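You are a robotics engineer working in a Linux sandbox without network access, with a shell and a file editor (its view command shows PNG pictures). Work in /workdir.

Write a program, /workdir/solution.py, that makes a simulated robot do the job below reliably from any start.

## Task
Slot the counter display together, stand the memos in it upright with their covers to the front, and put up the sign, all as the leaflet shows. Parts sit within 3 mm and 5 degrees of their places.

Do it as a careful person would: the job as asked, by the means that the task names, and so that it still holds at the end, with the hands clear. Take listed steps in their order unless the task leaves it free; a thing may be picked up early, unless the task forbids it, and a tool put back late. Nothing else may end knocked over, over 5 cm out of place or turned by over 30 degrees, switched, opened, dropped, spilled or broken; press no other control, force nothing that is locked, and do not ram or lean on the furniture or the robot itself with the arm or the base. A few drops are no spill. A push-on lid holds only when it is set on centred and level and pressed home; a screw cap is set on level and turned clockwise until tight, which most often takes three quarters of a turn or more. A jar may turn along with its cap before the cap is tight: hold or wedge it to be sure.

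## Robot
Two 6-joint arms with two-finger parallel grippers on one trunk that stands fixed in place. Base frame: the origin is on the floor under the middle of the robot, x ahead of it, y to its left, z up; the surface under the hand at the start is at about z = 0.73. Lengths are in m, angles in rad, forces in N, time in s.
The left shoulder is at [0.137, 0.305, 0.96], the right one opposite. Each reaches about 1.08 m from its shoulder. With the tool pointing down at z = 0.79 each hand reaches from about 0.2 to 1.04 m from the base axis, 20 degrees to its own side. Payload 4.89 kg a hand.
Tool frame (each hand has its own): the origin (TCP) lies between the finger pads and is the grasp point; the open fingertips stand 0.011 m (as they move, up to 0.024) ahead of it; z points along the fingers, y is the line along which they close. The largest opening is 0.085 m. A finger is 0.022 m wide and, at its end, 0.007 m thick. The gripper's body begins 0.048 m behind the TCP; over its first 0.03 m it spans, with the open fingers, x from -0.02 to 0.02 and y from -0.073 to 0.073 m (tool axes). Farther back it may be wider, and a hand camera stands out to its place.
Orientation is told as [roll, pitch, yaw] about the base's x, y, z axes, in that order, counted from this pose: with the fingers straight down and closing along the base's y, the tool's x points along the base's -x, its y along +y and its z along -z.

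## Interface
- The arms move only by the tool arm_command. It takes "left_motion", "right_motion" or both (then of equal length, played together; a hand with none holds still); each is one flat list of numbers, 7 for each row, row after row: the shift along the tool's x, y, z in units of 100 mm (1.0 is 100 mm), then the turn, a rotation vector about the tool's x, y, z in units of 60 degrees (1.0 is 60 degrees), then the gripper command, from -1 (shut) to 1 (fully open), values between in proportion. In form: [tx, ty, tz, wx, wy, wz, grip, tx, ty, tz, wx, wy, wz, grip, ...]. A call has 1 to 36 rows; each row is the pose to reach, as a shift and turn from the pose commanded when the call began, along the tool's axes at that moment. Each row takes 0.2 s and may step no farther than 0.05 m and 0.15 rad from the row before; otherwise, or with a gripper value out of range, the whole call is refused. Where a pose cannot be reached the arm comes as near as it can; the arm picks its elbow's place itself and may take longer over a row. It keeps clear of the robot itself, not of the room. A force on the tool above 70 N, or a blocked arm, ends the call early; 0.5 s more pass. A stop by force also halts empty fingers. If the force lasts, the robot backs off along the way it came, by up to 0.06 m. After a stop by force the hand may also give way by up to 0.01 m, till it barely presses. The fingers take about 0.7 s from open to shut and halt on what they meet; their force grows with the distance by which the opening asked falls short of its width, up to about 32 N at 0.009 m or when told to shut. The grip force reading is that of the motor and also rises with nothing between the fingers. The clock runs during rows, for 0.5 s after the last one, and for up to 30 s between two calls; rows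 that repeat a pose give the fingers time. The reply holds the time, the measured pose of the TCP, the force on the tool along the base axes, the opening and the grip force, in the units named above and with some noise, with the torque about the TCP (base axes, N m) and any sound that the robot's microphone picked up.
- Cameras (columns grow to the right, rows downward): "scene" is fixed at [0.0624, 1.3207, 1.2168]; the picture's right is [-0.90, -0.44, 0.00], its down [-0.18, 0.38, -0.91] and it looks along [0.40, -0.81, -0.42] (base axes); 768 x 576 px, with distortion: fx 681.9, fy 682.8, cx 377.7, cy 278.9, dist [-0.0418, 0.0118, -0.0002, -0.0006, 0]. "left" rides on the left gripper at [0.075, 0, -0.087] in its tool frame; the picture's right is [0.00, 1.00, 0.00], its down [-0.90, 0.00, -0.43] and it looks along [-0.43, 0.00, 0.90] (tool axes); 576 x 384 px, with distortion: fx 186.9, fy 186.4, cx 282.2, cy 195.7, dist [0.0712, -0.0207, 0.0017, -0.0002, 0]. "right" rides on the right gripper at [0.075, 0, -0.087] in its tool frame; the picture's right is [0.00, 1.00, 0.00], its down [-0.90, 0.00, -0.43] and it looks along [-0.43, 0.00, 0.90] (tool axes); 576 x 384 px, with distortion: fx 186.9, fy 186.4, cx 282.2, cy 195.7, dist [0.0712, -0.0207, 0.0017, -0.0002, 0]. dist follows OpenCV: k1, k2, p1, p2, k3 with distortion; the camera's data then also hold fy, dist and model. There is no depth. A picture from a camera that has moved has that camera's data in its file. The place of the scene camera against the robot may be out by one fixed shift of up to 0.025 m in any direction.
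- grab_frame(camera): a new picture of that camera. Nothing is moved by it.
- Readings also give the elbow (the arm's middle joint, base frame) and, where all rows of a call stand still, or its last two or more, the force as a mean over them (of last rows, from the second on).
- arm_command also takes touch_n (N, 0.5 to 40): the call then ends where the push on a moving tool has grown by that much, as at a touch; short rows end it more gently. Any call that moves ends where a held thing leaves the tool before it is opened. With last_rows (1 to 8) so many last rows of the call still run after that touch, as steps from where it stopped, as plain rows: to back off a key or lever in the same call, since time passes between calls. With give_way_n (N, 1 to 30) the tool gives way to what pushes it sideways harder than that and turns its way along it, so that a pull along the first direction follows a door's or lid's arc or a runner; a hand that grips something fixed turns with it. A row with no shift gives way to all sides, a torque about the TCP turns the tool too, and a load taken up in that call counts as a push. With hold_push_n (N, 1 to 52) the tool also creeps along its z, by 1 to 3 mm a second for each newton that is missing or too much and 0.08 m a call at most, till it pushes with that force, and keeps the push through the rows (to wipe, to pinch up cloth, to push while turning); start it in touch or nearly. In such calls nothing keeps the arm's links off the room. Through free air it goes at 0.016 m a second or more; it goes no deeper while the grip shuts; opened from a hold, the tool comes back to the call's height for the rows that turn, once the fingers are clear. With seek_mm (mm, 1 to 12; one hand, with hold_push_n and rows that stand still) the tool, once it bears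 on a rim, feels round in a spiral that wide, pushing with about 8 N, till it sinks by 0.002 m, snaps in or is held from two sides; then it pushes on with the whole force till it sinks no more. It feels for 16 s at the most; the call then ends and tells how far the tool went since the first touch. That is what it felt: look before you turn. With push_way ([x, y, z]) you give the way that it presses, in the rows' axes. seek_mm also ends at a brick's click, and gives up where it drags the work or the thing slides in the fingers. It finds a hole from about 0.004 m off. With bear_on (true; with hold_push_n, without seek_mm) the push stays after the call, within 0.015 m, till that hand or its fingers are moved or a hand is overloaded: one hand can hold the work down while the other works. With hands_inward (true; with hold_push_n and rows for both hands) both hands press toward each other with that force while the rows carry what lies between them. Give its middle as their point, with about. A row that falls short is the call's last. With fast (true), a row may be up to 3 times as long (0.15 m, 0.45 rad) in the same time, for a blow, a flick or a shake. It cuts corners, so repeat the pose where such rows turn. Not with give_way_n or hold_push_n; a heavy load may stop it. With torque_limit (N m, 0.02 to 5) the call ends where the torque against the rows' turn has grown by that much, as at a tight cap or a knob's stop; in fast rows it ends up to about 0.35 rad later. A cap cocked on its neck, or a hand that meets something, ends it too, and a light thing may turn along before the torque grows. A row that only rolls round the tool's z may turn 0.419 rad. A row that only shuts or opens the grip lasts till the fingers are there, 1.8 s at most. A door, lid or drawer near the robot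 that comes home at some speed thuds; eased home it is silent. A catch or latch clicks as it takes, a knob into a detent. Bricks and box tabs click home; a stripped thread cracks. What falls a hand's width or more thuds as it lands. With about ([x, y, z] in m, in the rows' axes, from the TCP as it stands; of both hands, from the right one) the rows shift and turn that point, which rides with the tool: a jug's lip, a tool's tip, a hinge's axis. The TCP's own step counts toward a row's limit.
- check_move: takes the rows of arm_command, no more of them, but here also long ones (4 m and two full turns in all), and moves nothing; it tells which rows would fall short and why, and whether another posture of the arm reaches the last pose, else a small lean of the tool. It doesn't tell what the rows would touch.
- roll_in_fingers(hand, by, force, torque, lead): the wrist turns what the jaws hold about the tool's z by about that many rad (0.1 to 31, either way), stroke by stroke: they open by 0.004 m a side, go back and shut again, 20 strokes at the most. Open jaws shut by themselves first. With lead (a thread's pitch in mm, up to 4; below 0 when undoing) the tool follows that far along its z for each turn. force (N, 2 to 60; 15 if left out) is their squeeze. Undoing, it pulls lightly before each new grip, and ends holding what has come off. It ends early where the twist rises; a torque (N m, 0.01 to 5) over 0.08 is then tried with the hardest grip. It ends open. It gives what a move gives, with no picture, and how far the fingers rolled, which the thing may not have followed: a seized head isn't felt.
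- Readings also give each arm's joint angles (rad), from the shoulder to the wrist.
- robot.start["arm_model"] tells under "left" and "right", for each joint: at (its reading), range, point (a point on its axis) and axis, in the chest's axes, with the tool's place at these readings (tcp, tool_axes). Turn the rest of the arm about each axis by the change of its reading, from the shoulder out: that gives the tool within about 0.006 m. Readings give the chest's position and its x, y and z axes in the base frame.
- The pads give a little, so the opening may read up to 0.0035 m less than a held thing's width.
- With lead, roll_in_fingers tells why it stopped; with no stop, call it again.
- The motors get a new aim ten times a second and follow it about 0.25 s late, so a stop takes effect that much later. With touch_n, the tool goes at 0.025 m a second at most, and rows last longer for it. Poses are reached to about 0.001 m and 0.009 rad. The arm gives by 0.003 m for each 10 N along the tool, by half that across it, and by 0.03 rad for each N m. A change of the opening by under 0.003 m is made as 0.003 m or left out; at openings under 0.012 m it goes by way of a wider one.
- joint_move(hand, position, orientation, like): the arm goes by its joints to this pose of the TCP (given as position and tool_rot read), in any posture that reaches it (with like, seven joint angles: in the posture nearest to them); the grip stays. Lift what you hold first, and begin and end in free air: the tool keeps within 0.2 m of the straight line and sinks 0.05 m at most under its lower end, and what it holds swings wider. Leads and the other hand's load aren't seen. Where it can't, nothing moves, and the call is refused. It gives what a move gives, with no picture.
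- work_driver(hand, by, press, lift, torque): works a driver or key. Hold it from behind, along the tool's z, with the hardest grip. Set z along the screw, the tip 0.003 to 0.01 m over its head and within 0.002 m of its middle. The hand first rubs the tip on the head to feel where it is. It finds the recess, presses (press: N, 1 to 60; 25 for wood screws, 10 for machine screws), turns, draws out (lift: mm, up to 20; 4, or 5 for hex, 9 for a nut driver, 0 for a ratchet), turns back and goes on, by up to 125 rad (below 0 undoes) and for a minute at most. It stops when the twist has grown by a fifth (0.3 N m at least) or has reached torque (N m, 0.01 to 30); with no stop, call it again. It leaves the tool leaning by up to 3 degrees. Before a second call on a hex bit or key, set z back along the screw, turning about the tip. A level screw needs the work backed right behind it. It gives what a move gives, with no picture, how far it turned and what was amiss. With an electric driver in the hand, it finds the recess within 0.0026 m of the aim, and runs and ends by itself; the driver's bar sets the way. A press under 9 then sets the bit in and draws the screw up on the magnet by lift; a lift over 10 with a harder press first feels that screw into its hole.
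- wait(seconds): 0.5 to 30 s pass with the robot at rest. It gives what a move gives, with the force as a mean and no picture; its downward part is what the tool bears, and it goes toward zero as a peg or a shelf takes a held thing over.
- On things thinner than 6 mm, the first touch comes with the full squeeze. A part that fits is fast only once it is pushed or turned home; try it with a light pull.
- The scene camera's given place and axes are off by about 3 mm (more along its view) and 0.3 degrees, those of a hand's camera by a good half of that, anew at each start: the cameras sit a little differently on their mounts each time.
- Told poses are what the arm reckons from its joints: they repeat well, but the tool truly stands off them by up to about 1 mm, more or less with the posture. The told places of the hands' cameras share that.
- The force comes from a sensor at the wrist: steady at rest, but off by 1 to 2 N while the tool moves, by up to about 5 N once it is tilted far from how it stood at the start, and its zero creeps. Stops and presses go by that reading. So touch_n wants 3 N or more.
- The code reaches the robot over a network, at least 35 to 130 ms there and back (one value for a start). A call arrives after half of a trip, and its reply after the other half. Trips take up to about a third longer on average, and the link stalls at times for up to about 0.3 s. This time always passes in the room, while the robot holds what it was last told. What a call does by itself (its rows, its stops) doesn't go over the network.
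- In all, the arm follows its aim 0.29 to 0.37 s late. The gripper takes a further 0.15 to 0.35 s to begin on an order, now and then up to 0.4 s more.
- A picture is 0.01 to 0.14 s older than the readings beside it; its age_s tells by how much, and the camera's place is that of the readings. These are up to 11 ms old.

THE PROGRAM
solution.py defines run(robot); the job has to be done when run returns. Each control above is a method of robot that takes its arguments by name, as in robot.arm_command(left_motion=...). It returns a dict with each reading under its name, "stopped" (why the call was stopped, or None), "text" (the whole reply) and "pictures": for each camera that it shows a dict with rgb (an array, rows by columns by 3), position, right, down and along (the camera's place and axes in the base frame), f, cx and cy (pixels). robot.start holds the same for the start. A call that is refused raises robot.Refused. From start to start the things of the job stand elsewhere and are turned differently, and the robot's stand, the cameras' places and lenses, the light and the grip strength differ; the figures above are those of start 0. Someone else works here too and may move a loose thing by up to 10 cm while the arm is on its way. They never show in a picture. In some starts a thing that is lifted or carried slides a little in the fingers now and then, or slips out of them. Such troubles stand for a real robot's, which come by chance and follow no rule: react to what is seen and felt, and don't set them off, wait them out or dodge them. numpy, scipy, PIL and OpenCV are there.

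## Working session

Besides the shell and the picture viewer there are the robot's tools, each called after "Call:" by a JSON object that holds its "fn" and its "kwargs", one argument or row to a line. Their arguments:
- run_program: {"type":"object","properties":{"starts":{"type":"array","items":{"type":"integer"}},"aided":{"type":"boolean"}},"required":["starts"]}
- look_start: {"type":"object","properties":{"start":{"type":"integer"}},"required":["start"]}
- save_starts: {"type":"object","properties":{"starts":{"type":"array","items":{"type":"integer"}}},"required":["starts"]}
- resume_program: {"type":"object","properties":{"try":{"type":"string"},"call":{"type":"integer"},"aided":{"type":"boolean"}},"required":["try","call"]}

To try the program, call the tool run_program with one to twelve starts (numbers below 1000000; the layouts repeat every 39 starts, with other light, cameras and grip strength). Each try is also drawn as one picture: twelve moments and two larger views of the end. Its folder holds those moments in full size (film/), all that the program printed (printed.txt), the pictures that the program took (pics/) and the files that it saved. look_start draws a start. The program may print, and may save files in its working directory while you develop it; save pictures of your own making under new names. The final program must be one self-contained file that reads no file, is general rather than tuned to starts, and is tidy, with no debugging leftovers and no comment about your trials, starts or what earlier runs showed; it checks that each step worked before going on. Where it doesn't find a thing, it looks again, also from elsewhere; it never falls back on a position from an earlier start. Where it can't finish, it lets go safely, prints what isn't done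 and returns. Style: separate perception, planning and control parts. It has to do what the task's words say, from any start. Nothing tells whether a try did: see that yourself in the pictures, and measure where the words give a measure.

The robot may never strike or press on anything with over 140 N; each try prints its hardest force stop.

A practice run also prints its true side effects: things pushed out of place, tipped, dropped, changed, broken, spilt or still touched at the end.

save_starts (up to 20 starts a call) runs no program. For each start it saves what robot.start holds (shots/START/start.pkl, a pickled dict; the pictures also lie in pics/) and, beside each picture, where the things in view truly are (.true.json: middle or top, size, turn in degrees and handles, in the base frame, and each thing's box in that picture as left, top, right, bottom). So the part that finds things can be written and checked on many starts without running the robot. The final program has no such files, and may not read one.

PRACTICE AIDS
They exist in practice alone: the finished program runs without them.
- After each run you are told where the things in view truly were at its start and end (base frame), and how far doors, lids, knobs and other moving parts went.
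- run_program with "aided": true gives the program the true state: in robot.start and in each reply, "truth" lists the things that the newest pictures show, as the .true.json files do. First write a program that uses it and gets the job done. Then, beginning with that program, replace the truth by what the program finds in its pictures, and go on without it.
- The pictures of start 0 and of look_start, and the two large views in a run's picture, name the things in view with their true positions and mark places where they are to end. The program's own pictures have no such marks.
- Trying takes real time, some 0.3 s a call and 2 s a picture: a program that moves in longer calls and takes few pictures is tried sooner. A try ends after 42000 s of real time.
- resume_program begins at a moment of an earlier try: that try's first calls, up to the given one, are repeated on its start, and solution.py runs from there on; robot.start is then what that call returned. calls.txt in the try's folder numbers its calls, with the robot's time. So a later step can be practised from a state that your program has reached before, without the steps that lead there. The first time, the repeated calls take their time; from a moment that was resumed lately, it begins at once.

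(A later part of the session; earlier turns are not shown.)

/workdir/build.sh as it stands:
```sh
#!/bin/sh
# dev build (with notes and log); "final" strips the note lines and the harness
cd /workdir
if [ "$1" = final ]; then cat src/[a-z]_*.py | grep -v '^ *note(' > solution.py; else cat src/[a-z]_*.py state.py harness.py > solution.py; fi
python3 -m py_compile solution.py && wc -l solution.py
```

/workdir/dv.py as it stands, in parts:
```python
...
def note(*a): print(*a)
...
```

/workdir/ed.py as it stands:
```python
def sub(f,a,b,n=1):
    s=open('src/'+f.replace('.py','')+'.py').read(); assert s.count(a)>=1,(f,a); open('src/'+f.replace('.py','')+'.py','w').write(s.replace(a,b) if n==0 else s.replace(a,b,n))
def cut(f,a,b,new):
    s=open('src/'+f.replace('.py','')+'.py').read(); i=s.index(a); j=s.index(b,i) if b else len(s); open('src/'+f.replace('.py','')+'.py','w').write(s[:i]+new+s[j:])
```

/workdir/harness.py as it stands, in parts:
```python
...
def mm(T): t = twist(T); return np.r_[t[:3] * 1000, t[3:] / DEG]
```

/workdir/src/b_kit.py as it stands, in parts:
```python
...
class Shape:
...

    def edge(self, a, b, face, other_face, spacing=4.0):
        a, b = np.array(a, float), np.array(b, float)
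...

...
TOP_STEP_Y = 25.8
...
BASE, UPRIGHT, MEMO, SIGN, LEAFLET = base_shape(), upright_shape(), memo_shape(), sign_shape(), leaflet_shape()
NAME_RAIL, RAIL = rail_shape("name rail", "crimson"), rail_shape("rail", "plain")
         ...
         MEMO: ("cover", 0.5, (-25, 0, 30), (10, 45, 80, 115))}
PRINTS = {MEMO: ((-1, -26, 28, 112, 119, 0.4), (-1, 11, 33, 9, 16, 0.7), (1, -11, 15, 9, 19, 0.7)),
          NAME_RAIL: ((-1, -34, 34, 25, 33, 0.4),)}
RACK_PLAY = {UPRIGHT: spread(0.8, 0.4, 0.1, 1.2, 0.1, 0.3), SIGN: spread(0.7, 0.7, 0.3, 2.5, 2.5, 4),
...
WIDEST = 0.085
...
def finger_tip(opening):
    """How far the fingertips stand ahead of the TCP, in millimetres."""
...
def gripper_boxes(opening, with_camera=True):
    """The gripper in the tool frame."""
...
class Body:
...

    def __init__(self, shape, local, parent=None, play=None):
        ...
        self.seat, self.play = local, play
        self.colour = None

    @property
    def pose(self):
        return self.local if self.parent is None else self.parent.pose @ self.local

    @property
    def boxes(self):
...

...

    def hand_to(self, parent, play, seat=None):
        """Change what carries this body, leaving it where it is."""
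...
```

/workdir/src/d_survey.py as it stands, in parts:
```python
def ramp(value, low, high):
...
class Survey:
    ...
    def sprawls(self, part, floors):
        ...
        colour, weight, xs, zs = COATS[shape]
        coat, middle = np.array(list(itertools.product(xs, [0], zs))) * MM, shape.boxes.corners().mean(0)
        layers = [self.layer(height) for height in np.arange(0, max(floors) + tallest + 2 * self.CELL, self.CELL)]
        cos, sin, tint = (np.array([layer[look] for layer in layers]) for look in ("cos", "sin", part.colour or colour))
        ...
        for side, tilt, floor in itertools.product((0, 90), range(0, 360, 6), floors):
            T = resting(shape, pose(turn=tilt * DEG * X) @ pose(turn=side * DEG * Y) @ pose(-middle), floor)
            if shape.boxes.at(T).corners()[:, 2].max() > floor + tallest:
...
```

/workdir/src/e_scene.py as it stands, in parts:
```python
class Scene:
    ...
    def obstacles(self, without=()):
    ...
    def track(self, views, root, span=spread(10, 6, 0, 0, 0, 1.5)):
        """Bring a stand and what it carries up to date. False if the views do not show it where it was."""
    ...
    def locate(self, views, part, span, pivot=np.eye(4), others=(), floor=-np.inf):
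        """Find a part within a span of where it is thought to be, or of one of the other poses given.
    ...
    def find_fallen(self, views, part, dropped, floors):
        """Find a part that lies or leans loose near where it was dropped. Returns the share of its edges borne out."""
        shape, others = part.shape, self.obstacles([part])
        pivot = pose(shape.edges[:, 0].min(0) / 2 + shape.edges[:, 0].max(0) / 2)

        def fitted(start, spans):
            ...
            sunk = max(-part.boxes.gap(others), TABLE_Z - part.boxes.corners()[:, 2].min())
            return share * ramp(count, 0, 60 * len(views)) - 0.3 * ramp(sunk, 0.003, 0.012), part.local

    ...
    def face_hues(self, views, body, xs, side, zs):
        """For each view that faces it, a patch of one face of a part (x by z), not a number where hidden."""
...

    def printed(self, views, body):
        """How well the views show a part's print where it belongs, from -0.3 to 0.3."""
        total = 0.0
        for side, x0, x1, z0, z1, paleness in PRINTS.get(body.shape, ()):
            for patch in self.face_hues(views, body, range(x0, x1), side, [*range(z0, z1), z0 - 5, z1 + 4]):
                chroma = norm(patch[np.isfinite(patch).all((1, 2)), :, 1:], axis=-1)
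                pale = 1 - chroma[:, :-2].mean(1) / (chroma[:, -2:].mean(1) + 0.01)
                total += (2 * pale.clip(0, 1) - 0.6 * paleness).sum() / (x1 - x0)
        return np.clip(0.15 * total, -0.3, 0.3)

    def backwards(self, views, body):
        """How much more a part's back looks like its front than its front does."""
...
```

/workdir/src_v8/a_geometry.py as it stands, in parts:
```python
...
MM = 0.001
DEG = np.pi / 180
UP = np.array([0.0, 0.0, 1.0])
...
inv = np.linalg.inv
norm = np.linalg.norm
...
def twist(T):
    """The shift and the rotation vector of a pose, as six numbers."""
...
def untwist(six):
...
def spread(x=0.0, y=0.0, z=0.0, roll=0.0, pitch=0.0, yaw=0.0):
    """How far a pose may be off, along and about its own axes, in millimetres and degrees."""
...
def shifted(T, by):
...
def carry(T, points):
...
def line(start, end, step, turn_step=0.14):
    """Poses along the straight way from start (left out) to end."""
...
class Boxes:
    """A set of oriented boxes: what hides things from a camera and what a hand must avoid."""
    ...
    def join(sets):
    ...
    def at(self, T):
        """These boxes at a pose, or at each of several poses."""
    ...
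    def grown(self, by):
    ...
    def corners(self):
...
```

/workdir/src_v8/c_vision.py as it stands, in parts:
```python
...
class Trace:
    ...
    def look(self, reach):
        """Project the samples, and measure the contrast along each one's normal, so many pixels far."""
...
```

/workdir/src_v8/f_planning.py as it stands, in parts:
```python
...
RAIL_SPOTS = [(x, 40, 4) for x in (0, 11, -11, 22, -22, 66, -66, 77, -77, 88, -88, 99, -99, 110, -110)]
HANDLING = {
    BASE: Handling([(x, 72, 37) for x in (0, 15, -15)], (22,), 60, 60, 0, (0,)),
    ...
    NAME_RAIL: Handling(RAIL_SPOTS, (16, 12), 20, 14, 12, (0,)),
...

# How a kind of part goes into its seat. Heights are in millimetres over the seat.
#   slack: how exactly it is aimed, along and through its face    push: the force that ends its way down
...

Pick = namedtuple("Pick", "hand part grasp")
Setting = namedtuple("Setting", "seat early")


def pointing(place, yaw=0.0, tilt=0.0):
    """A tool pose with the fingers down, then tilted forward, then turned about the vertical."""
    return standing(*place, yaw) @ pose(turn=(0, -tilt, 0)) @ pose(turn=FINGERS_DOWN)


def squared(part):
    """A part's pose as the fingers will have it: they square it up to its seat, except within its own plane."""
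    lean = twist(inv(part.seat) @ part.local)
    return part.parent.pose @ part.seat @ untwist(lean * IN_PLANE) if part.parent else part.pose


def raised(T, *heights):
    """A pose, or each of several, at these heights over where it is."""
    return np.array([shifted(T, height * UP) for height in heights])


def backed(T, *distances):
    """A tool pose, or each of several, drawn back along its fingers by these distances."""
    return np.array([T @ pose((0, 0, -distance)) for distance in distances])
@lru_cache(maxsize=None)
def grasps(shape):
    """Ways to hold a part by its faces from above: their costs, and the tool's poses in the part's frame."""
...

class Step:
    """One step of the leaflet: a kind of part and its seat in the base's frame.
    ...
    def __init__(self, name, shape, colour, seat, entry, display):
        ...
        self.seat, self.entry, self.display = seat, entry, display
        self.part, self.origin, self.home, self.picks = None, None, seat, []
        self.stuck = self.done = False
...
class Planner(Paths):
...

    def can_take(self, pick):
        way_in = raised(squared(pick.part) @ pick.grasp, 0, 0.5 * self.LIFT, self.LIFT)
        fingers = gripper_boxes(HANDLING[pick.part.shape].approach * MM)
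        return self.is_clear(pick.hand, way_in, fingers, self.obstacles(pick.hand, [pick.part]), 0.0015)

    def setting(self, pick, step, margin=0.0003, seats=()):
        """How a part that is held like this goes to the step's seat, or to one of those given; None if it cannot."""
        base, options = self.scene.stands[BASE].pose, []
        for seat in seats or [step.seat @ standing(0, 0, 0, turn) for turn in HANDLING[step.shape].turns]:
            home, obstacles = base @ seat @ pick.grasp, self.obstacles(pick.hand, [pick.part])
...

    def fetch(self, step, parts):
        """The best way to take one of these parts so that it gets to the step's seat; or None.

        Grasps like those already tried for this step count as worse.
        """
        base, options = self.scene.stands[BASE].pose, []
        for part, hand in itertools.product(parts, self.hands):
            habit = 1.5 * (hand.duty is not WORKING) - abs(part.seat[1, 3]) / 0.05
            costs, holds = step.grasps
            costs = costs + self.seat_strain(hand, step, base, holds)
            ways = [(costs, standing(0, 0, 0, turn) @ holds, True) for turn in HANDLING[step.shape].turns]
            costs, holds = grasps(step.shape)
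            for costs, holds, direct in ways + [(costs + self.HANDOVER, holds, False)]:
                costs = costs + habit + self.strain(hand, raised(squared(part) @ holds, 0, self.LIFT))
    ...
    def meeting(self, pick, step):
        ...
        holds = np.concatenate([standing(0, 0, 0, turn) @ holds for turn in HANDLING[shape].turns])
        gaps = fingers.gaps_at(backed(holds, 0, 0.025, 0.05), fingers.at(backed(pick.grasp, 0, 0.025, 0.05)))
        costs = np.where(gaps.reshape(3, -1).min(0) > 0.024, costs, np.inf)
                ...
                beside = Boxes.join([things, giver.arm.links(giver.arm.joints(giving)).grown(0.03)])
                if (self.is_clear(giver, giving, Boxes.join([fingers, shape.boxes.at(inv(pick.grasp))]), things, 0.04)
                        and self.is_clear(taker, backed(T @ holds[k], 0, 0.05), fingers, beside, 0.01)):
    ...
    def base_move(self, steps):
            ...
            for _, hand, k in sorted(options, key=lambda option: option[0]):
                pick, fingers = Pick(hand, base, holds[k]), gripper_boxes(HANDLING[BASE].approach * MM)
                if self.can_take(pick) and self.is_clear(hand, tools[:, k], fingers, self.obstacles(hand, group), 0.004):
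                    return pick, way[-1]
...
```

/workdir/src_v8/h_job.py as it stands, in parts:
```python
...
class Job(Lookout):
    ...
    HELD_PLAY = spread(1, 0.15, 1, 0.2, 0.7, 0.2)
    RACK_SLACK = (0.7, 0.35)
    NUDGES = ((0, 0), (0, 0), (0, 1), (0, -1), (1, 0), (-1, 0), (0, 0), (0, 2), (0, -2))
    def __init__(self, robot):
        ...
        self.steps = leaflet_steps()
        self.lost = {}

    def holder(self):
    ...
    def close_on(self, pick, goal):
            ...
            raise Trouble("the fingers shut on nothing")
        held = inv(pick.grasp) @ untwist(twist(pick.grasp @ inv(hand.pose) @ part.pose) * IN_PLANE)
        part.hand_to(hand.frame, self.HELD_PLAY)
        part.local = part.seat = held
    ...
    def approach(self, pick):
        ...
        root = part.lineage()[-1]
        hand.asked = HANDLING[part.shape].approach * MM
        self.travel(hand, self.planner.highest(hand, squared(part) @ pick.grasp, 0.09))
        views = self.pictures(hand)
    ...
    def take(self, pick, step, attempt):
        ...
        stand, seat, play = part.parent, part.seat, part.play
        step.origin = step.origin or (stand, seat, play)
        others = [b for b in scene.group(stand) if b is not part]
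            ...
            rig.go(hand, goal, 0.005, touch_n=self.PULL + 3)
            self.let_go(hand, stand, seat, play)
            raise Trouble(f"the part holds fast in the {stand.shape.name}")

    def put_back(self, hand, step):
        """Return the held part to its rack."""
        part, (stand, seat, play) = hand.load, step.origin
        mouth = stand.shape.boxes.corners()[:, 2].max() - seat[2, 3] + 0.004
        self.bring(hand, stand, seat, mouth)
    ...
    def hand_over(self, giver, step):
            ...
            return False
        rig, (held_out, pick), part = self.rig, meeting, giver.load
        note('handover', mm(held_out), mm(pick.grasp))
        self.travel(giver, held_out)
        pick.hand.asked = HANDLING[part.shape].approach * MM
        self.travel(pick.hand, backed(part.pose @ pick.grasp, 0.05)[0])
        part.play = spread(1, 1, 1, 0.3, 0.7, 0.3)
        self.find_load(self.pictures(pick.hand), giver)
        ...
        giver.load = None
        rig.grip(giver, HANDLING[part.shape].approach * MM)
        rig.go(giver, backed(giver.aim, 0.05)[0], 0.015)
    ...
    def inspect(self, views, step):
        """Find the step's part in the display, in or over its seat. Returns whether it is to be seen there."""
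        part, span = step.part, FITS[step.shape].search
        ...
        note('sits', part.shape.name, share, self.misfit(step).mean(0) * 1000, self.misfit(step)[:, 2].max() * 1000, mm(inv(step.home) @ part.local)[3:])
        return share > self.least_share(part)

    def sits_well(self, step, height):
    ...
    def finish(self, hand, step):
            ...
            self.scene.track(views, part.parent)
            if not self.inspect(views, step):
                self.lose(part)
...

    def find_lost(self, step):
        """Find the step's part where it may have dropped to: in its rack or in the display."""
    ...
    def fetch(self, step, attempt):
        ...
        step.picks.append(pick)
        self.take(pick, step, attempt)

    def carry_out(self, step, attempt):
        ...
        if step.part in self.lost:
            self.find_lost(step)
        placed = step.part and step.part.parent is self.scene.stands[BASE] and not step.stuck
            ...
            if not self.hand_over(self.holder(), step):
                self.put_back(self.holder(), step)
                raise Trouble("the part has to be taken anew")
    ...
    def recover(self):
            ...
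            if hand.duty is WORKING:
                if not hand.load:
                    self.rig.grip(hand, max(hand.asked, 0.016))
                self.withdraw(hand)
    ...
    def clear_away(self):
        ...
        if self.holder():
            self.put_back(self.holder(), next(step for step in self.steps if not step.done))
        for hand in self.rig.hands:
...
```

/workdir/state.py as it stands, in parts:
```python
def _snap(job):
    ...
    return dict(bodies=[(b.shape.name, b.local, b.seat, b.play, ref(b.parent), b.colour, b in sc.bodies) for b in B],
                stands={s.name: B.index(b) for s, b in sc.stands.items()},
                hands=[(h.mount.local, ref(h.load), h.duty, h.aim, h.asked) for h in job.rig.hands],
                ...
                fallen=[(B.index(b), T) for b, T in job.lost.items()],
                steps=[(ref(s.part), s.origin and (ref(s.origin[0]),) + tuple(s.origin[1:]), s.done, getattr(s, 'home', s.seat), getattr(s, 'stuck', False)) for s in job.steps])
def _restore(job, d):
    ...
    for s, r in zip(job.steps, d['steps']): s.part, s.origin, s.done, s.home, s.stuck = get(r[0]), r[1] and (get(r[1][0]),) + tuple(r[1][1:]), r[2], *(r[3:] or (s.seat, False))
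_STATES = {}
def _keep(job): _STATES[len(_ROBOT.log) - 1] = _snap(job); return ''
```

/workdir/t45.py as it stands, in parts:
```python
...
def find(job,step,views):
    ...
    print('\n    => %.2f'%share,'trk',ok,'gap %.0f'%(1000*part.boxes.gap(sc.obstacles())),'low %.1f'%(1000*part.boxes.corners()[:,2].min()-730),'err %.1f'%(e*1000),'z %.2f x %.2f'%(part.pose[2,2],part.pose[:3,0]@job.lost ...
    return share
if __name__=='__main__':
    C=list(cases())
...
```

```bash
cd /workdir && cat > e_tmp.py <<'E'
from ed import *
sub('b_kit','''PRINTS = {MEMO: ((-1, -26, 28, 112, 119, 0.4), (-1, 11, 33, 9, 16, 0.7), (1, -11, 15, 9, 19, 0.7)),
          NAME_RAIL: ((-1, -34, 34, 25, 33, 0.4),)}''','''PRINTS = {MEMO: ((-1, -26, 28, 112, 119, 0.3), (-1, 11, 33, 9, 16, 0.5), (1, -11, 15, 9, 19, 0.5)),
          NAME_RAIL: ((-1, -34, 34, 25, 33, 0.5),)}''')
sub('b_kit','''        self.colour = None
''','''        self.colour = self.origin = None
''')
cut('e_scene','    def printed(','    def backwards(','''    def printed(self, views, body):
        """How well the views show a part's print where it belongs: above zero for, below zero against."""
        total = 0.0
        for side, x0, x1, z0, z1, paleness in PRINTS.get(body.shape, ()):
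            patches = self.face_hues(views, body, range(x0, x1), side, [*range(z0, z1), z0 - 5, z1 + 4])
            lines = [norm(line[:, 1:], axis=1) for patch in patches for line in patch if np.isfinite(line).all()]
            pale = np.clip([1 - chroma[:-2].mean() / (chroma[-2:].mean() + 0.01) for chroma in lines], 0, 1)
            total += (paleness * (2 * pale - paleness)).sum() / max(len(lines), x1 - x0)
        return total

''')
sub('e_scene','ramp(sunk, 0.003, 0.012)','ramp(sunk, 0.005, 0.014)')
sub('e_scene','''        pivot = pose(shape.edges[:, 0].min(0) / 2 + shape.edges[:, 0].max(0) / 2)
''','''        pivot = pose(shape.middle)
''')
sub('b_kit','''    def edge(self, a, b,''','''    @property
    def middle(self):
        return (self.edges[:, 0].min(0) + self.edges[:, 0].max(0)) / 2

    def edge(self, a, b,''')
sub('d_survey','''        coat, middle = np.array(list(itertools.product(xs, [0], zs))) * MM, shape.boxes.corners().mean(0)
''','''        coat = np.array(list(itertools.product(xs, [0], zs))) * MM
''')
sub('d_survey','pose(-middle), floor)','pose(-shape.middle), floor)')

sub('f_planning','''# How a kind of part goes into''','''# How a part that lies flat is held across its width, in millimetres: that width, its thickness, the axes
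# along which the fingers may close with those along which they then point, and the middles between them.
Crosswise = namedtuple("Crosswise", "width thickness axes middles")
RAIL_CROSSWISE = Crosswise(40, 4, [(Z, Y)], [(x, 0, 20) for x, _, _ in RAIL_SPOTS])
CROSSWISE = {
    UPRIGHT: Crosswise(73, 4, [(X, Y)], [(0, 0, z) for z in (28, 20, 12)]),
    NAME_RAIL: RAIL_CROSSWISE,
    RAIL: RAIL_CROSSWISE,
    MEMO: Crosswise(81, 8, [(X, Y)], [(0, 0, z) for z in (55, 40, 70, 25, 85, 100)]),
    SIGN: Crosswise(8, 8, [(X, Y), (Y, X)], [(0, 0, z) for z in (60, 45, 30)]),
}

# How a kind of part goes into''')
sub('f_planning','''Pick = namedtuple("Pick", "hand part grasp")
Setting = namedtuple("Setting", "seat early")
''','''Setting = namedtuple("Setting", "seat early")


class Pick(namedtuple("Pick", "hand part grasp")):
    """A hand, a part, and the tool's pose in the part's frame."""

    @property
    def by_edges(self):
        return abs(self.grasp[1, 1]) < 0.7

    @property
    def opening(self):
        """The opening of the fingers on their way in."""
        shape = self.part.shape
        return min(WIDEST, (CROSSWISE[shape].width + 14 if self.by_edges else HANDLING[shape].approach) * MM)

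    def fingers(self):
        """The room that the gripper needs. Its tips move ahead as they shut."""
        shut = [gripper_boxes(CROSSWISE[self.part.shape].width * MM).grown(-0.0013)] if self.by_edges else []
        return Boxes.join([gripper_boxes(self.opening), *shut])
''')
cut('f_planning','def grasps(shape):','class Step:','''def grasps(shape, shallow=False):
    """Ways to hold a part by its faces from above: their costs, and the tool's poses in the part's frame."""
    how, costs, poses = HANDLING[shape], [], []
    overlaps = (how.overlaps[0], 15, 10) if shallow else how.overlaps
    for (x, z, thickness), overlap, tilt, flip in itertools.product(how.spots, overlaps, range(-52, 53, 4), (0, np.pi)):
        costs.append(abs(tilt) / 10 + abs(x - how.spots[0][0]) / 30 + (overlaps[0] - overlap) / 4)
        top = pointing((x * MM, TOP_STEP_Y * MM * (shape is BASE), z * MM), flip, tilt * DEG)
        poses.append(top @ pose((0, 0, (overlap - finger_tip(thickness * MM)) * MM)))
    return np.array(costs), np.array(poses)


@lru_cache(maxsize=None)
def loose_grasps(shape):
    """Ways to hold a part that lies about: by its faces, or across its width with the fingers over one face."""
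    how, (costs, poses) = CROSSWISE[shape], map(list, grasps(shape, shallow=True))
    for middle, (closing, ahead), overlap, tilt, signs in itertools.product(
            how.middles, how.axes, (12, 7, 5.5, 4.3, 3.5, 2.8, 2.1), np.arange(-45, 46, 15) * DEG,
            itertools.product((-1, 1), repeat=2)):
        y, z = signs[0] * closing, signs[1] * ahead
        depth = (overlap - how.thickness / 2 - 11 * abs(np.sin(tilt))) / np.cos(tilt) - finger_tip(how.width * MM)
        costs.append(3 * abs(tilt) + norm(np.subtract(middle, how.middles[0])) / 30 + 8 / overlap)
        poses.append(pose(np.array(middle) * MM, np.c_[np.cross(y, z), y, z]) @ pose(turn=tilt * Y) @ pose(depth * MM * Z))
    return np.array(costs), np.array(poses)


''')
cut('f_planning','    def can_take(','    def setting(','''    def can_take(self, pick):
        """Whether the hand has room to come over a part, from above or along its fingers if that lies loose."""
        goal = squared(pick.part) @ pick.grasp
        way_in = [*raised(goal, 0, 0.5 * self.LIFT, self.LIFT), *(backed(goal, 0.02, 0.05) if is_loose(pick.part) else ())]
        return self.is_clear(pick.hand, np.array(way_in), pick.fingers(), self.obstacles(pick.hand, [pick.part]), 0.0015)

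''')
sub('f_planning','''def squared(''','''def is_loose(part):
    return part.parent is None and part.shape is not BASE


def squared(''')
sub('f_planning','''        base, options = self.scene.stands[BASE].pose, []
        for seat in seats''','''        if pick.by_edges:
            return None
        base, options = self.scene.stands[BASE].pose, []
        for seat in seats''')
sub('f_planning','''        Grasps like those already tried for this step count as worse.
''','''        A part that lies loose comes first. Grasps like those already tried for this step count as worse.
''')
sub('f_planning','''            habit = 1.5 * (hand.duty is not WORKING) - abs(part.seat[1, 3]) / 0.05
            costs, holds = step.grasps
''','''            loose = is_loose(part)
            habit = 1.5 * (hand.duty is not WORKING) - (self.HOPELESS if loose else abs(part.seat[1, 3]) / 0.05)
            costs, holds = grasps(step.shape, shallow=True) if loose else step.grasps
''')
sub('f_planning','''            costs, holds = grasps(step.shape)
            for costs''','''            costs, holds = (loose_grasps if loose else grasps)(step.shape)
            for costs''')
sub('f_planning','''fingers.at(backed(pick.grasp, 0, 0.025, 0.05)))''','''pick.fingers().at(backed(pick.grasp, 0, 0.025, 0.05)))''')
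sub('f_planning','''Boxes.join([fingers, shape.boxes.at(inv(pick.grasp))])''','''Boxes.join([pick.fingers(), shape.boxes.at(inv(pick.grasp))])''')
sub('f_planning','''        self.part, self.origin, self.home, self.picks = None, None, seat, []''','''        self.part, self.home, self.picks = None, seat, []''')
sub('f_planning','''                pick, fingers = Pick(hand, base, holds[k]), gripper_boxes(HANDLING[BASE].approach * MM)
                if self.can_take(pick) and self.is_clear(hand, tools[:, k], fingers, self''','''                pick = Pick(hand, base, holds[k])
                if self.can_take(pick) and self.is_clear(hand, tools[:, k], pick.fingers(), self''')

sub('h_job','''        self.lost = {}
''','''        self.lost, self.lay = {}, None
''')
sub('h_job','''    RACK_SLACK =''','''    LOOSE_PLAY = spread(1.5, 1.5, 1.5, 1.5, 1.5, 1.5)
    RACK_SLACK =''')
sub('h_job','''        held = inv(pick.grasp) @ untwist(twist(pick.grasp @ inv(hand.pose) @ part.pose) * IN_PLANE)
        part.hand_to(hand.frame, self.HELD_PLAY)''','''        held = untwist(twist(inv(hand.pose) @ part.pose @ pick.grasp) * IN_PLANE) @ inv(pick.grasp)
        part.hand_to(hand.frame, self.LOOSE_PLAY if pick.by_edges else self.HELD_PLAY)''')
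sub('h_job','''        hand.asked = HANDLING[part.shape].approach * MM
        self.travel(hand, self.planner.highest(hand, squared''','''        hand.asked = pick.opening
        self.travel(hand, self.planner.highest(hand, squared''')
sub('h_job','step.origin = step.origin or (stand, seat, play)','part.origin = part.origin or (stand, seat, play)')
sub('h_job','''    def put_back(self, hand, step):
        """Return the held part to its rack."""
        part, (stand, seat, play) = hand.load, step.origin
''','''    def pick_up(self, pick):
        """Take up a part that lies or leans loose."""
        rig, hand, part = self.rig, pick.hand, pick.part
        planned, hand.asked = part.pose @ pick.grasp, pick.opening
        self.travel(hand, backed(planned, 0.05)[0])
        views = self.pictures(hand)
        self.watch(views)
        share = self.scene.locate(views, part, spread(4, 0, 4, 0, 3, 0), pose(part.shape.middle))
        goal, self.lay = part.pose @ pick.grasp, part.pose
        note('loose', share, mm(inv(planned) @ goal))
        if share < 0.36 or norm((goal - planned)[:3, 3]) > 0.005:
            self.lose(part)
            raise Trouble("the part does not lie where it was seen")
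        goal[2, 3] = planned[2, 3]
        rig.go(hand, backed(goal, 0.03)[0])
        self.close_on(pick, goal)
        if rig.go(hand, shifted(hand.aim, Planner.LIFT * UP), 0.008, touch_n=self.PULL):
            raise Trouble("the part is caught")

    def lay_down(self, hand):
        """Lay a part that was taken up by its edges down where it lay."""
        pick = hand.pick()
        self.travel(hand, shifted(self.lay @ pick.grasp, Planner.LIFT * UP))
        self.rig.lower(hand, Planner.LIFT, 4)
        self.lose(pick.part)
        self.rig.grip(hand, pick.opening)
        self.rig.go(hand, backed(hand.aim, 0.04)[0], 0.012)

    def put_back(self, hand):
        """Return the held part to its rack."""
        if hand.pick().by_edges:
            return self.lay_down(hand)
        part, (stand, seat, play) = hand.load, hand.load.origin
''')
sub('h_job','''                self.let_go(hand, stand, seat, play)
                return
''','''                return self.let_go(hand, stand, seat, play)
''')
sub('h_job','''        rig, (held_out, pick), part = self.rig, meeting, giver.load
''','''        rig, (held_out, pick), part, released = self.rig, meeting, giver.load, giver.pick().opening
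''')
sub('h_job','''        pick.hand.asked = HANDLING[part.shape].approach * MM
''','''        pick.hand.asked = pick.opening
''')
sub('h_job','part.play = spread(1, 1, 1, 0.3, 0.7, 0.3)','part.play = np.maximum(part.play, spread(1, 1, 1, 0.3, 0.7, 0.3))')
sub('h_job','rig.grip(giver, HANDLING[part.shape].approach * MM)','rig.grip(giver, released)')
cut('h_job','    def find_lost(','    def fetch(','''    def find_lost(self, step, attempt):
        """Find the step's part where it has dropped to: in its rack, in the display, or loose beside them."""
        scene, part, base = self.scene, step.part, self.scene.stands[BASE]
        dropped, places = self.lost[part], [part.origin, (base, step.home, FITS[step.shape].play)]
        for stand, seat, play in sorted(places, key=lambda at: norm((at[0].pose @ at[1] - dropped)[:2, 3])):
            views = self.look_round(stand) + [self.rig.look()]
            self.confirm(views, stand)
            views += self.look_about(self.lost[part][:3, 3], attempt)
            floors = 0, stand.shape.boxes.corners()[:8, 2].max()
            loose, lying = scene.find_fallen(views, part, self.lost[part], floors), part.local
            part.parent, part.local, part.seat, part.play = stand, seat, seat, play
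            seated = (self.inspect(views, step) if stand is base else
                      scene.locate(views, part, spread(10, 0, 14, 0, 8, 0), floor=seat[2, 3]))
            note('lost part', loose, seated, mm(lying))
            if loose > max(0.5, seated + 0.12):
                part.parent, part.local, part.seat, part.play = None, lying, lying, self.LOOSE_PLAY
                step.part = None
            elif seated < (self.least_share(part) if stand is base else 0.36):
                continue
            scene.bodies.append(part)
            del self.lost[part]
            return
        raise Trouble("the part is not to be found")

''')
sub('h_job','''        """Find the step's part in the display, in or over its seat. Returns whether it is to be seen there."""''','''        """Find the step's part in the display, in or over its seat. Returns the share of its edges borne out."""''')
sub('h_job','        return share > self.least_share(part)\n','        return share\n')
sub('h_job','if not self.inspect(views, step):','if self.inspect(views, step) < self.least_share(part):')
sub('h_job','''        self.take(pick, step, attempt)
''','''        if is_loose(pick.part):
            self.pick_up(pick)
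        else:
            self.take(pick, step, attempt)
''')
sub('h_job','self.find_lost(step)','self.find_lost(step, attempt)')
sub('h_job','self.put_back(self.holder(), step)','self.put_back(self.holder())')
sub('h_job','self.put_back(self.holder(), next(step for step in self.steps if not step.done))','self.put_back(self.holder())')
sub('h_job','''                if not hand.load:
                    self.rig.grip(hand, max(hand.asked, 0.016))''','''                if not hand.load and not hand.asked:
                    self.rig.grip(hand, min(hand.opening + 0.014, WIDEST))''')
s=open('state.py').read()
s=s.replace("s.origin and (ref(s.origin[0]),) + tuple(s.origin[1:])","None").replace("                stands={","                origins=[b.origin and (ref(b.origin[0]),) + tuple(b.origin[1:]) for b in B], lay=job.lay,\n                stands={")
s=s.replace("_STATES = {}","""    for s in job.steps:
        if s.origin: s.part.origin = s.origin
    for b, o in zip(B, d.get('origins', ())): b.origin = o and (get(o[0]),) + tuple(o[1:])
    job.lay = d.get('lay')
_STATES = {}""")
open('state.py','w').write(s)
E
python3 e_tmp.py && ./build.sh && cat > t52.py <<'E'
from t45 import *
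C=list(cases())
for n in map(int,sys.argv[1:]):
    job,step,views=load(*C[n]); job.last=C[n][3]-1; part=step.part; sc=job.scene; st=part.origin[0]; dv.note=lambda *a:None
    sc.track(views,st); share=sc.find_fallen(views,part,job.lost[part],(0,st.shape.boxes.corners()[:8,2].max()))
    print(n,part.shape.name,'%.2f'%share,'z %.2f x %.2f'%(part.pose[2,2],part.pose[:3,0]@job.lost[part][:3,0]),end=' ')
    pickle.dump([(share,0,0,part.local)],open('v/f%d.pkl'%n,'wb'))
    if share<.5: print(); continue
    part.seat=part.local; sc.bodies.append(part); t=time.time()
    pick=job.planner.fetch(step,[part])
    if pick is None: print('NONE %.0fs'%(time.time()-t),flush=True); continue
    g=part.pose@pick.grasp
    tip=carry(pick.grasp,[0,0,finger_tip((CROSSWISE[part.shape].width if pick.by_edges else 4)*MM)*MM])*1000
    print(pick.hand.side,'edges' if pick.by_edges else 'faces','tip',tip.round(1),'down %.2f'%-g[2,2],'direct' if job.planner.setting(pick,step) else 'handover','%.0fs'%(time.time()-t),flush=True)
E
export OMP_NUM_THREADS=1 OPENBLAS_NUM_THREADS=1; ulimit -v 1800000; (timeout 570 python3 t52.py $(seq 0 19) > o1.txt 2>&1 &  timeout 570 python3 t52.py $(seq 20 38) > o2.txt 2>&1; wait); cat o1.txt o2.txt
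```

```text
2456 solution.py
0 memo 0.75 z 0.94 x 1.00 left faces tip [  0.    0.  112.1] down 0.94 direct 0s
1 upright 0.68 z 0.89 x 1.00 left faces tip [ 7.9  0.  96.2] down 0.87 direct 0s
2 name rail 0.49 z 0.79 x 1.00 
3 memo 0.78 z -0.02 x 0.93 NONE 11s
4 sign 0.76 z 0.00 x 0.34 left edges tip [ 0.  -1.3 30.4] down 0.96 handover 2s
5 memo 0.81 z 0.94 x 1.00 left faces tip [ -3.1   0.  112.4] down 0.92 direct 0s
6 upright 0.69 z 0.93 x 1.00 left faces tip [15.1 -0.  91.9] down 0.87 direct 0s
7 name rail 0.81 z -0.02 x 1.00 NONE 2s
8 memo 0.70 z 0.94 x 1.00 left faces tip [  0.    0.  102.1] down 0.94 direct 0s
9 sign 0.33 z 0.02 x 0.23 
10 memo 0.82 z 0.93 x 1.00 left faces tip [  0.    0.  112.1] down 0.93 direct 0s
11 upright 0.75 z -0.23 x 1.00 NONE 2s
12 name rail 0.75 z 1.00 x 1.00 left faces tip [ 0.  0. 24.] down 1.00 direct 0s
13 memo 0.82 z -0.26 x 0.98 left edges tip [ 0.  8. 55.] down 0.96 handover 1s
14 sign 0.74 z 0.22 x 0.20 left faces tip [  4.1  -0.  102.5] down 0.42 direct 0s
15 memo 0.73 z 0.94 x 1.00 left faces tip [  0.    0.  112.1] down 0.94 direct 0s
16 upright 0.76 z 0.00 x -0.27 NONE 2s
17 name rail 0.80 z 0.04 x 1.00 NONE 4s
18 memo 0.79 z 0.90 x 1.00 left faces tip [  0.    0.  112.1] down 0.90 direct 0s
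19 sign 0.77 z 0.23 x 0.23 left faces tip [  2.8  -0.  102.3] down 0.36 direct 0s
20 memo 0.85 z 0.12 x 0.79 NONE 5s
21 upright 0.68 z 1.00 x 1.00 left faces tip [10.  0. 78.] down 1.00 direct 0s
22 memo 0.90 z 1.00 x 1.00 left faces tip [  0.    0.  102.1] down 1.00 direct 0s
23 sign 0.32 z 0.98 x -0.44 
24 memo 0.88 z -0.04 x 0.28 NONE 5s
25 upright 0.73 z 0.92 x 1.00 left faces tip [ 7.9  0.  91.1] down 0.91 direct 0s
26 name rail 0.76 z 1.00 x 1.00 left faces tip [ 0.  0. 24.] down 1.00 direct 0s
27 memo 0.82 z -0.27 x 1.00 right edges tip [ 0. -8. 40.] down 0.96 handover 1s
28 sign 0.75 z 0.22 x 0.25 left faces tip [ 0.  0. 45.] down 0.88 handover 2s
29 memo 0.70 z 0.94 x 1.00 left faces tip [  0.    0.  112.1] down 0.94 direct 0s
30 upright 0.74 z 0.22 x 1.00 left edges tip [ 0.   7.2 26.1] down 1.00 handover 1s
31 name rail 0.84 z -0.07 x 1.00 NONE 3s
32 memo 0.70 z 0.94 x 1.00 left faces tip [  0.    0.  112.1] down 0.94 direct 0s
33 sign 0.61 z 0.23 x 0.20 left faces tip [ 12.8   0.  106.8] down 0.80 direct 0s
34 memo 0.63 z 0.95 x 1.00 left faces tip [  0.    0.  102.1] down 0.95 direct 0s
35 upright 0.37 z 1.00 x 1.00 
36 rail 0.70 z 0.00 x 1.00 NONE 9s
37 memo 0.76 z -0.26 x 0.99 left edges tip [ 0. -8. 55.] down 0.97 handover 1s
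38 sign 0.69 z 0.10 x 0.30 left edges tip [ 0.   0.2 45. ] down 0.97 handover 1s
```

```bash
cd /workdir && cat > e_tmp.py <<'E'
from ed import *
cut('f_planning','# How a part that lies flat is held','# How a kind of part goes into','''# For a part that lies about, in millimetres: its size, and the spots along its length where it may be held across.
RAIL_GIRTH = (288, 4, 40), [(x, 0, 20) for x in (0, 22, -22, 66, -66, 88, -88, 110, -110, 128, -128)]
GIRTHS = {UPRIGHT: ((73, 4, 106), [(0, 0, z) for z in (28, 20, 12, 38)]), NAME_RAIL: RAIL_GIRTH, RAIL: RAIL_GIRTH,
          MEMO: ((81, 8, 127), [(0, 0, z) for z in (55, 40, 70, 25, 85, 100, 12, 115)]),
          SIGN: ((8, 8, 122), [(0, 0, z) for z in (60, 45, 30, 15)])}

''')
cut('f_planning','''    @property
    def opening(self):''','def pointing(','''    @property
    def width(self):
        """The part's width between the fingers."""
        return GIRTHS[self.part.shape][0][abs(self.grasp[:3, 1]).argmax()] * MM

    @property
    def opening(self):
        """The opening of the fingers on their way in."""
        return min(self.width + 0.012, WIDEST) if self.by_edges else HANDLING[self.part.shape].approach * MM

    def fingers(self):
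        """The room that the gripper needs. Its tips move ahead as they shut."""
        shut = [gripper_boxes(self.width).grown(-0.0013)] if self.by_edges else []
        return Boxes.join([gripper_boxes(self.opening), *shut])


''')
cut('f_planning','''    """Ways to hold a part that lies about''','class Step:','''    """Ways to hold a part that lies about: from its top as usual, or across its length from any side."""
    (size, spots), (costs, poses) = GIRTHS[shape], map(list, grasps(shape, shallow=True))
    for spot, axes, signs, overlap, tilt in itertools.product(
            np.array(spots), itertools.permutations(np.argsort(size)[:2]), itertools.product((-1, 1), repeat=2),
            (20, 12, 7, 5.5, 4.3, 3.5, 2.8, 2.1), np.arange(-45, 46, 15) * DEG):
        (y, z), (width, depth) = np.eye(3)[list(axes)] * np.array(signs)[:, None], np.take(size, axes)
        if 0.4 * min(depth, 25) < overlap < depth + 10:
            ahead = (overlap - 11 * abs(np.sin(tilt))) / np.cos(tilt) - finger_tip(width * MM)
            face = pose((spot - depth / 2 * z) * MM, np.c_[np.cross(y, z), y, z])
            costs.append(3 * abs(tilt) + norm(spot - spots[0]) / 30 + 8 / overlap)
            poses.append(face @ pose(turn=tilt * Y) @ pose(ahead * MM * Z))
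    return np.array(costs), np.array(poses)


''')
E
python3 e_tmp.py && cat > t53.py <<'E'
from t44 import *
import time
C=list(cases())
def prep(n):
    job,step,views=load(*C[n]); part=step.part; sc=job.scene; st=part.origin[0]; dv.note=lambda *a:None
    sc.track(views,st); part.parent=None; part.seat=part.local=pickle.load(open('v/f%d.pkl'%n,'rb'))[0][3]; sc.bodies.append(part); return job,step,part
if __name__=='__main__':
  for n in map(int,sys.argv[1:]):
    job,step,part=prep(n); sc=job.scene; P=job.planner; t=time.time()
    costs,holds=loose_grasps(part.shape); tools=part.pose@holds
    print(n,part.shape.name,len(holds),end=' ')
    for h in job.rig.hands:
        ok=np.nonzero(P.strain(h,raised(tools,0,.036))<np.inf)[0]
        print(h.side,len(ok),sum(P.can_take(Pick(h,part,holds[k])) for k in ok),end=' ')
    pick=P.fetch(step,[part])
    if pick is None: print('NONE %.0fs'%(time.time()-t),flush=True); continue
    g=part.pose@pick.grasp
    tip=carry(pick.grasp,[0,0,finger_tip(pick.width)*MM])*1000
    print('|',pick.hand.side,'edges' if pick.by_edges else 'faces','tip',tip.round(1),'down %.2f'%-g[2,2],'direct' if job.planner.setting(pick,step) else 'handover','%.0fs'%(time.time()-t),flush=True)
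E
export OMP_NUM_THREADS=1 OPENBLAS_NUM_THREADS=1; ulimit -v 1800000; (timeout 570 python3 t53.py 3 7 11 16 17 4 13 > o1.txt 2>&1 &  timeout 570 python3 t53.py 20 24 31 36 27 30 > o2.txt 2>&1; wait); cat o1.txt o2.txt
```

```text
3 memo 2378 left 1066 6 right 802 6 NONE 16s
7 name rail 5202 left 614 0 right 0 0 NONE 3s
11 upright 1494 left 1434 244 right 0 0 NONE 5s
16 upright 1494 left 974 0 right 262 0 NONE 5s
17 name rail 5202 left 1636 0 right 0 0 NONE 7s
4 sign 1606 left 1284 6 right 496 3 | left edges tip [ 0.  -1.3 29.3] down 0.96 handover 6s
13 memo 2378 left 1046 183 right 235 66 | left edges tip [ 0.  8. 55.] down 0.96 handover 3s
20 memo 2378 left 1802 8 right 684 0 NONE 14s
24 memo 2378 left 2036 0 right 148 0 NONE 10s
31 name rail 5202 left 1012 0 right 0 0 NONE 5s
36 rail 5202 left 2702 0 right 0 0 NONE 14s
27 memo 2378 left 1184 128 right 462 126 | right edges tip [ 0. -8. 40.] down 0.96 handover 4s
30 upright 1494 left 540 148 right 262 28 | left edges tip [ 0.   7.2 25.5] down 1.00 handover 2s
```

```bash
cd /workdir && cat > t54.py <<'E'
from t53 import *
for n in map(int,sys.argv[1:]):
    job,step,part=prep(n); sc=job.scene; P=job.planner; base=sc.stands[BASE].pose
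    costs,holds=step.grasps
    print(n,mm(base@step.seat)[[0,1,5]],[(h.side,(P.seat_strain(h,step,base,holds)<np.inf).sum(),round(np.min(costs+P.seat_strain(h,step,base,holds)),1)) for h in job.rig.hands])
    costs,holds=loose_grasps(part.shape); tools=part.pose@holds; h=job.rig.hands[0]
    ok=[k for k in np.nonzero(P.strain(h,raised(tools,0,.036))<np.inf)[0] if P.can_take(Pick(h,part,holds[k]))]
    for k in sorted(ok,key=lambda k:costs[k])[:4]: print('   ',mm(holds[k]),P.meeting(Pick(h,part,holds[k]),step) is not None)
E
python3 t54.py 3 11 20
```

```text
3 [ 500.03  529.32 -120.57] [('left', np.int64(255), np.float64(0.0)), ('right', np.int64(19), np.float64(5.7))]
    [   0.     15.13  126.13  100.84 -100.84   41.77] False
    [  0.    15.13 126.13 100.84 100.84 -41.77] False
    [   0.     16.33  127.33  100.84 -100.84   41.77] False
    [  0.    16.33 127.33 100.84 100.84 -41.77] False
11 [460.83 681.43  12.09] [('left', np.int64(324), np.float64(0.0)), ('right', np.int64(0), np.float64(inf))]
    [  0.    -5.28  28.   -69.28  69.28  69.28] False
    [  0.    -5.28  28.   -69.28 -69.28 -69.28] False
    [  0.    -5.28  20.   -69.28  69.28  69.28] False
    [  0.    -5.28  20.   -69.28 -69.28 -69.28] False
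20 [ 568.38  507.34 -115.45] [('left', np.int64(270), np.float64(0.0)), ('right', np.int64(22), np.float64(6.1))]
    [  0.    11.95 112.87  58.11 -58.11  75.73] False
    [  0.    11.95 112.87  58.11  58.11 -75.73] False
    [  0.    13.45 112.47  58.11 -58.11  75.73] False
    [  0.    13.45 112.47  58.11  58.11 -75.73] False
```

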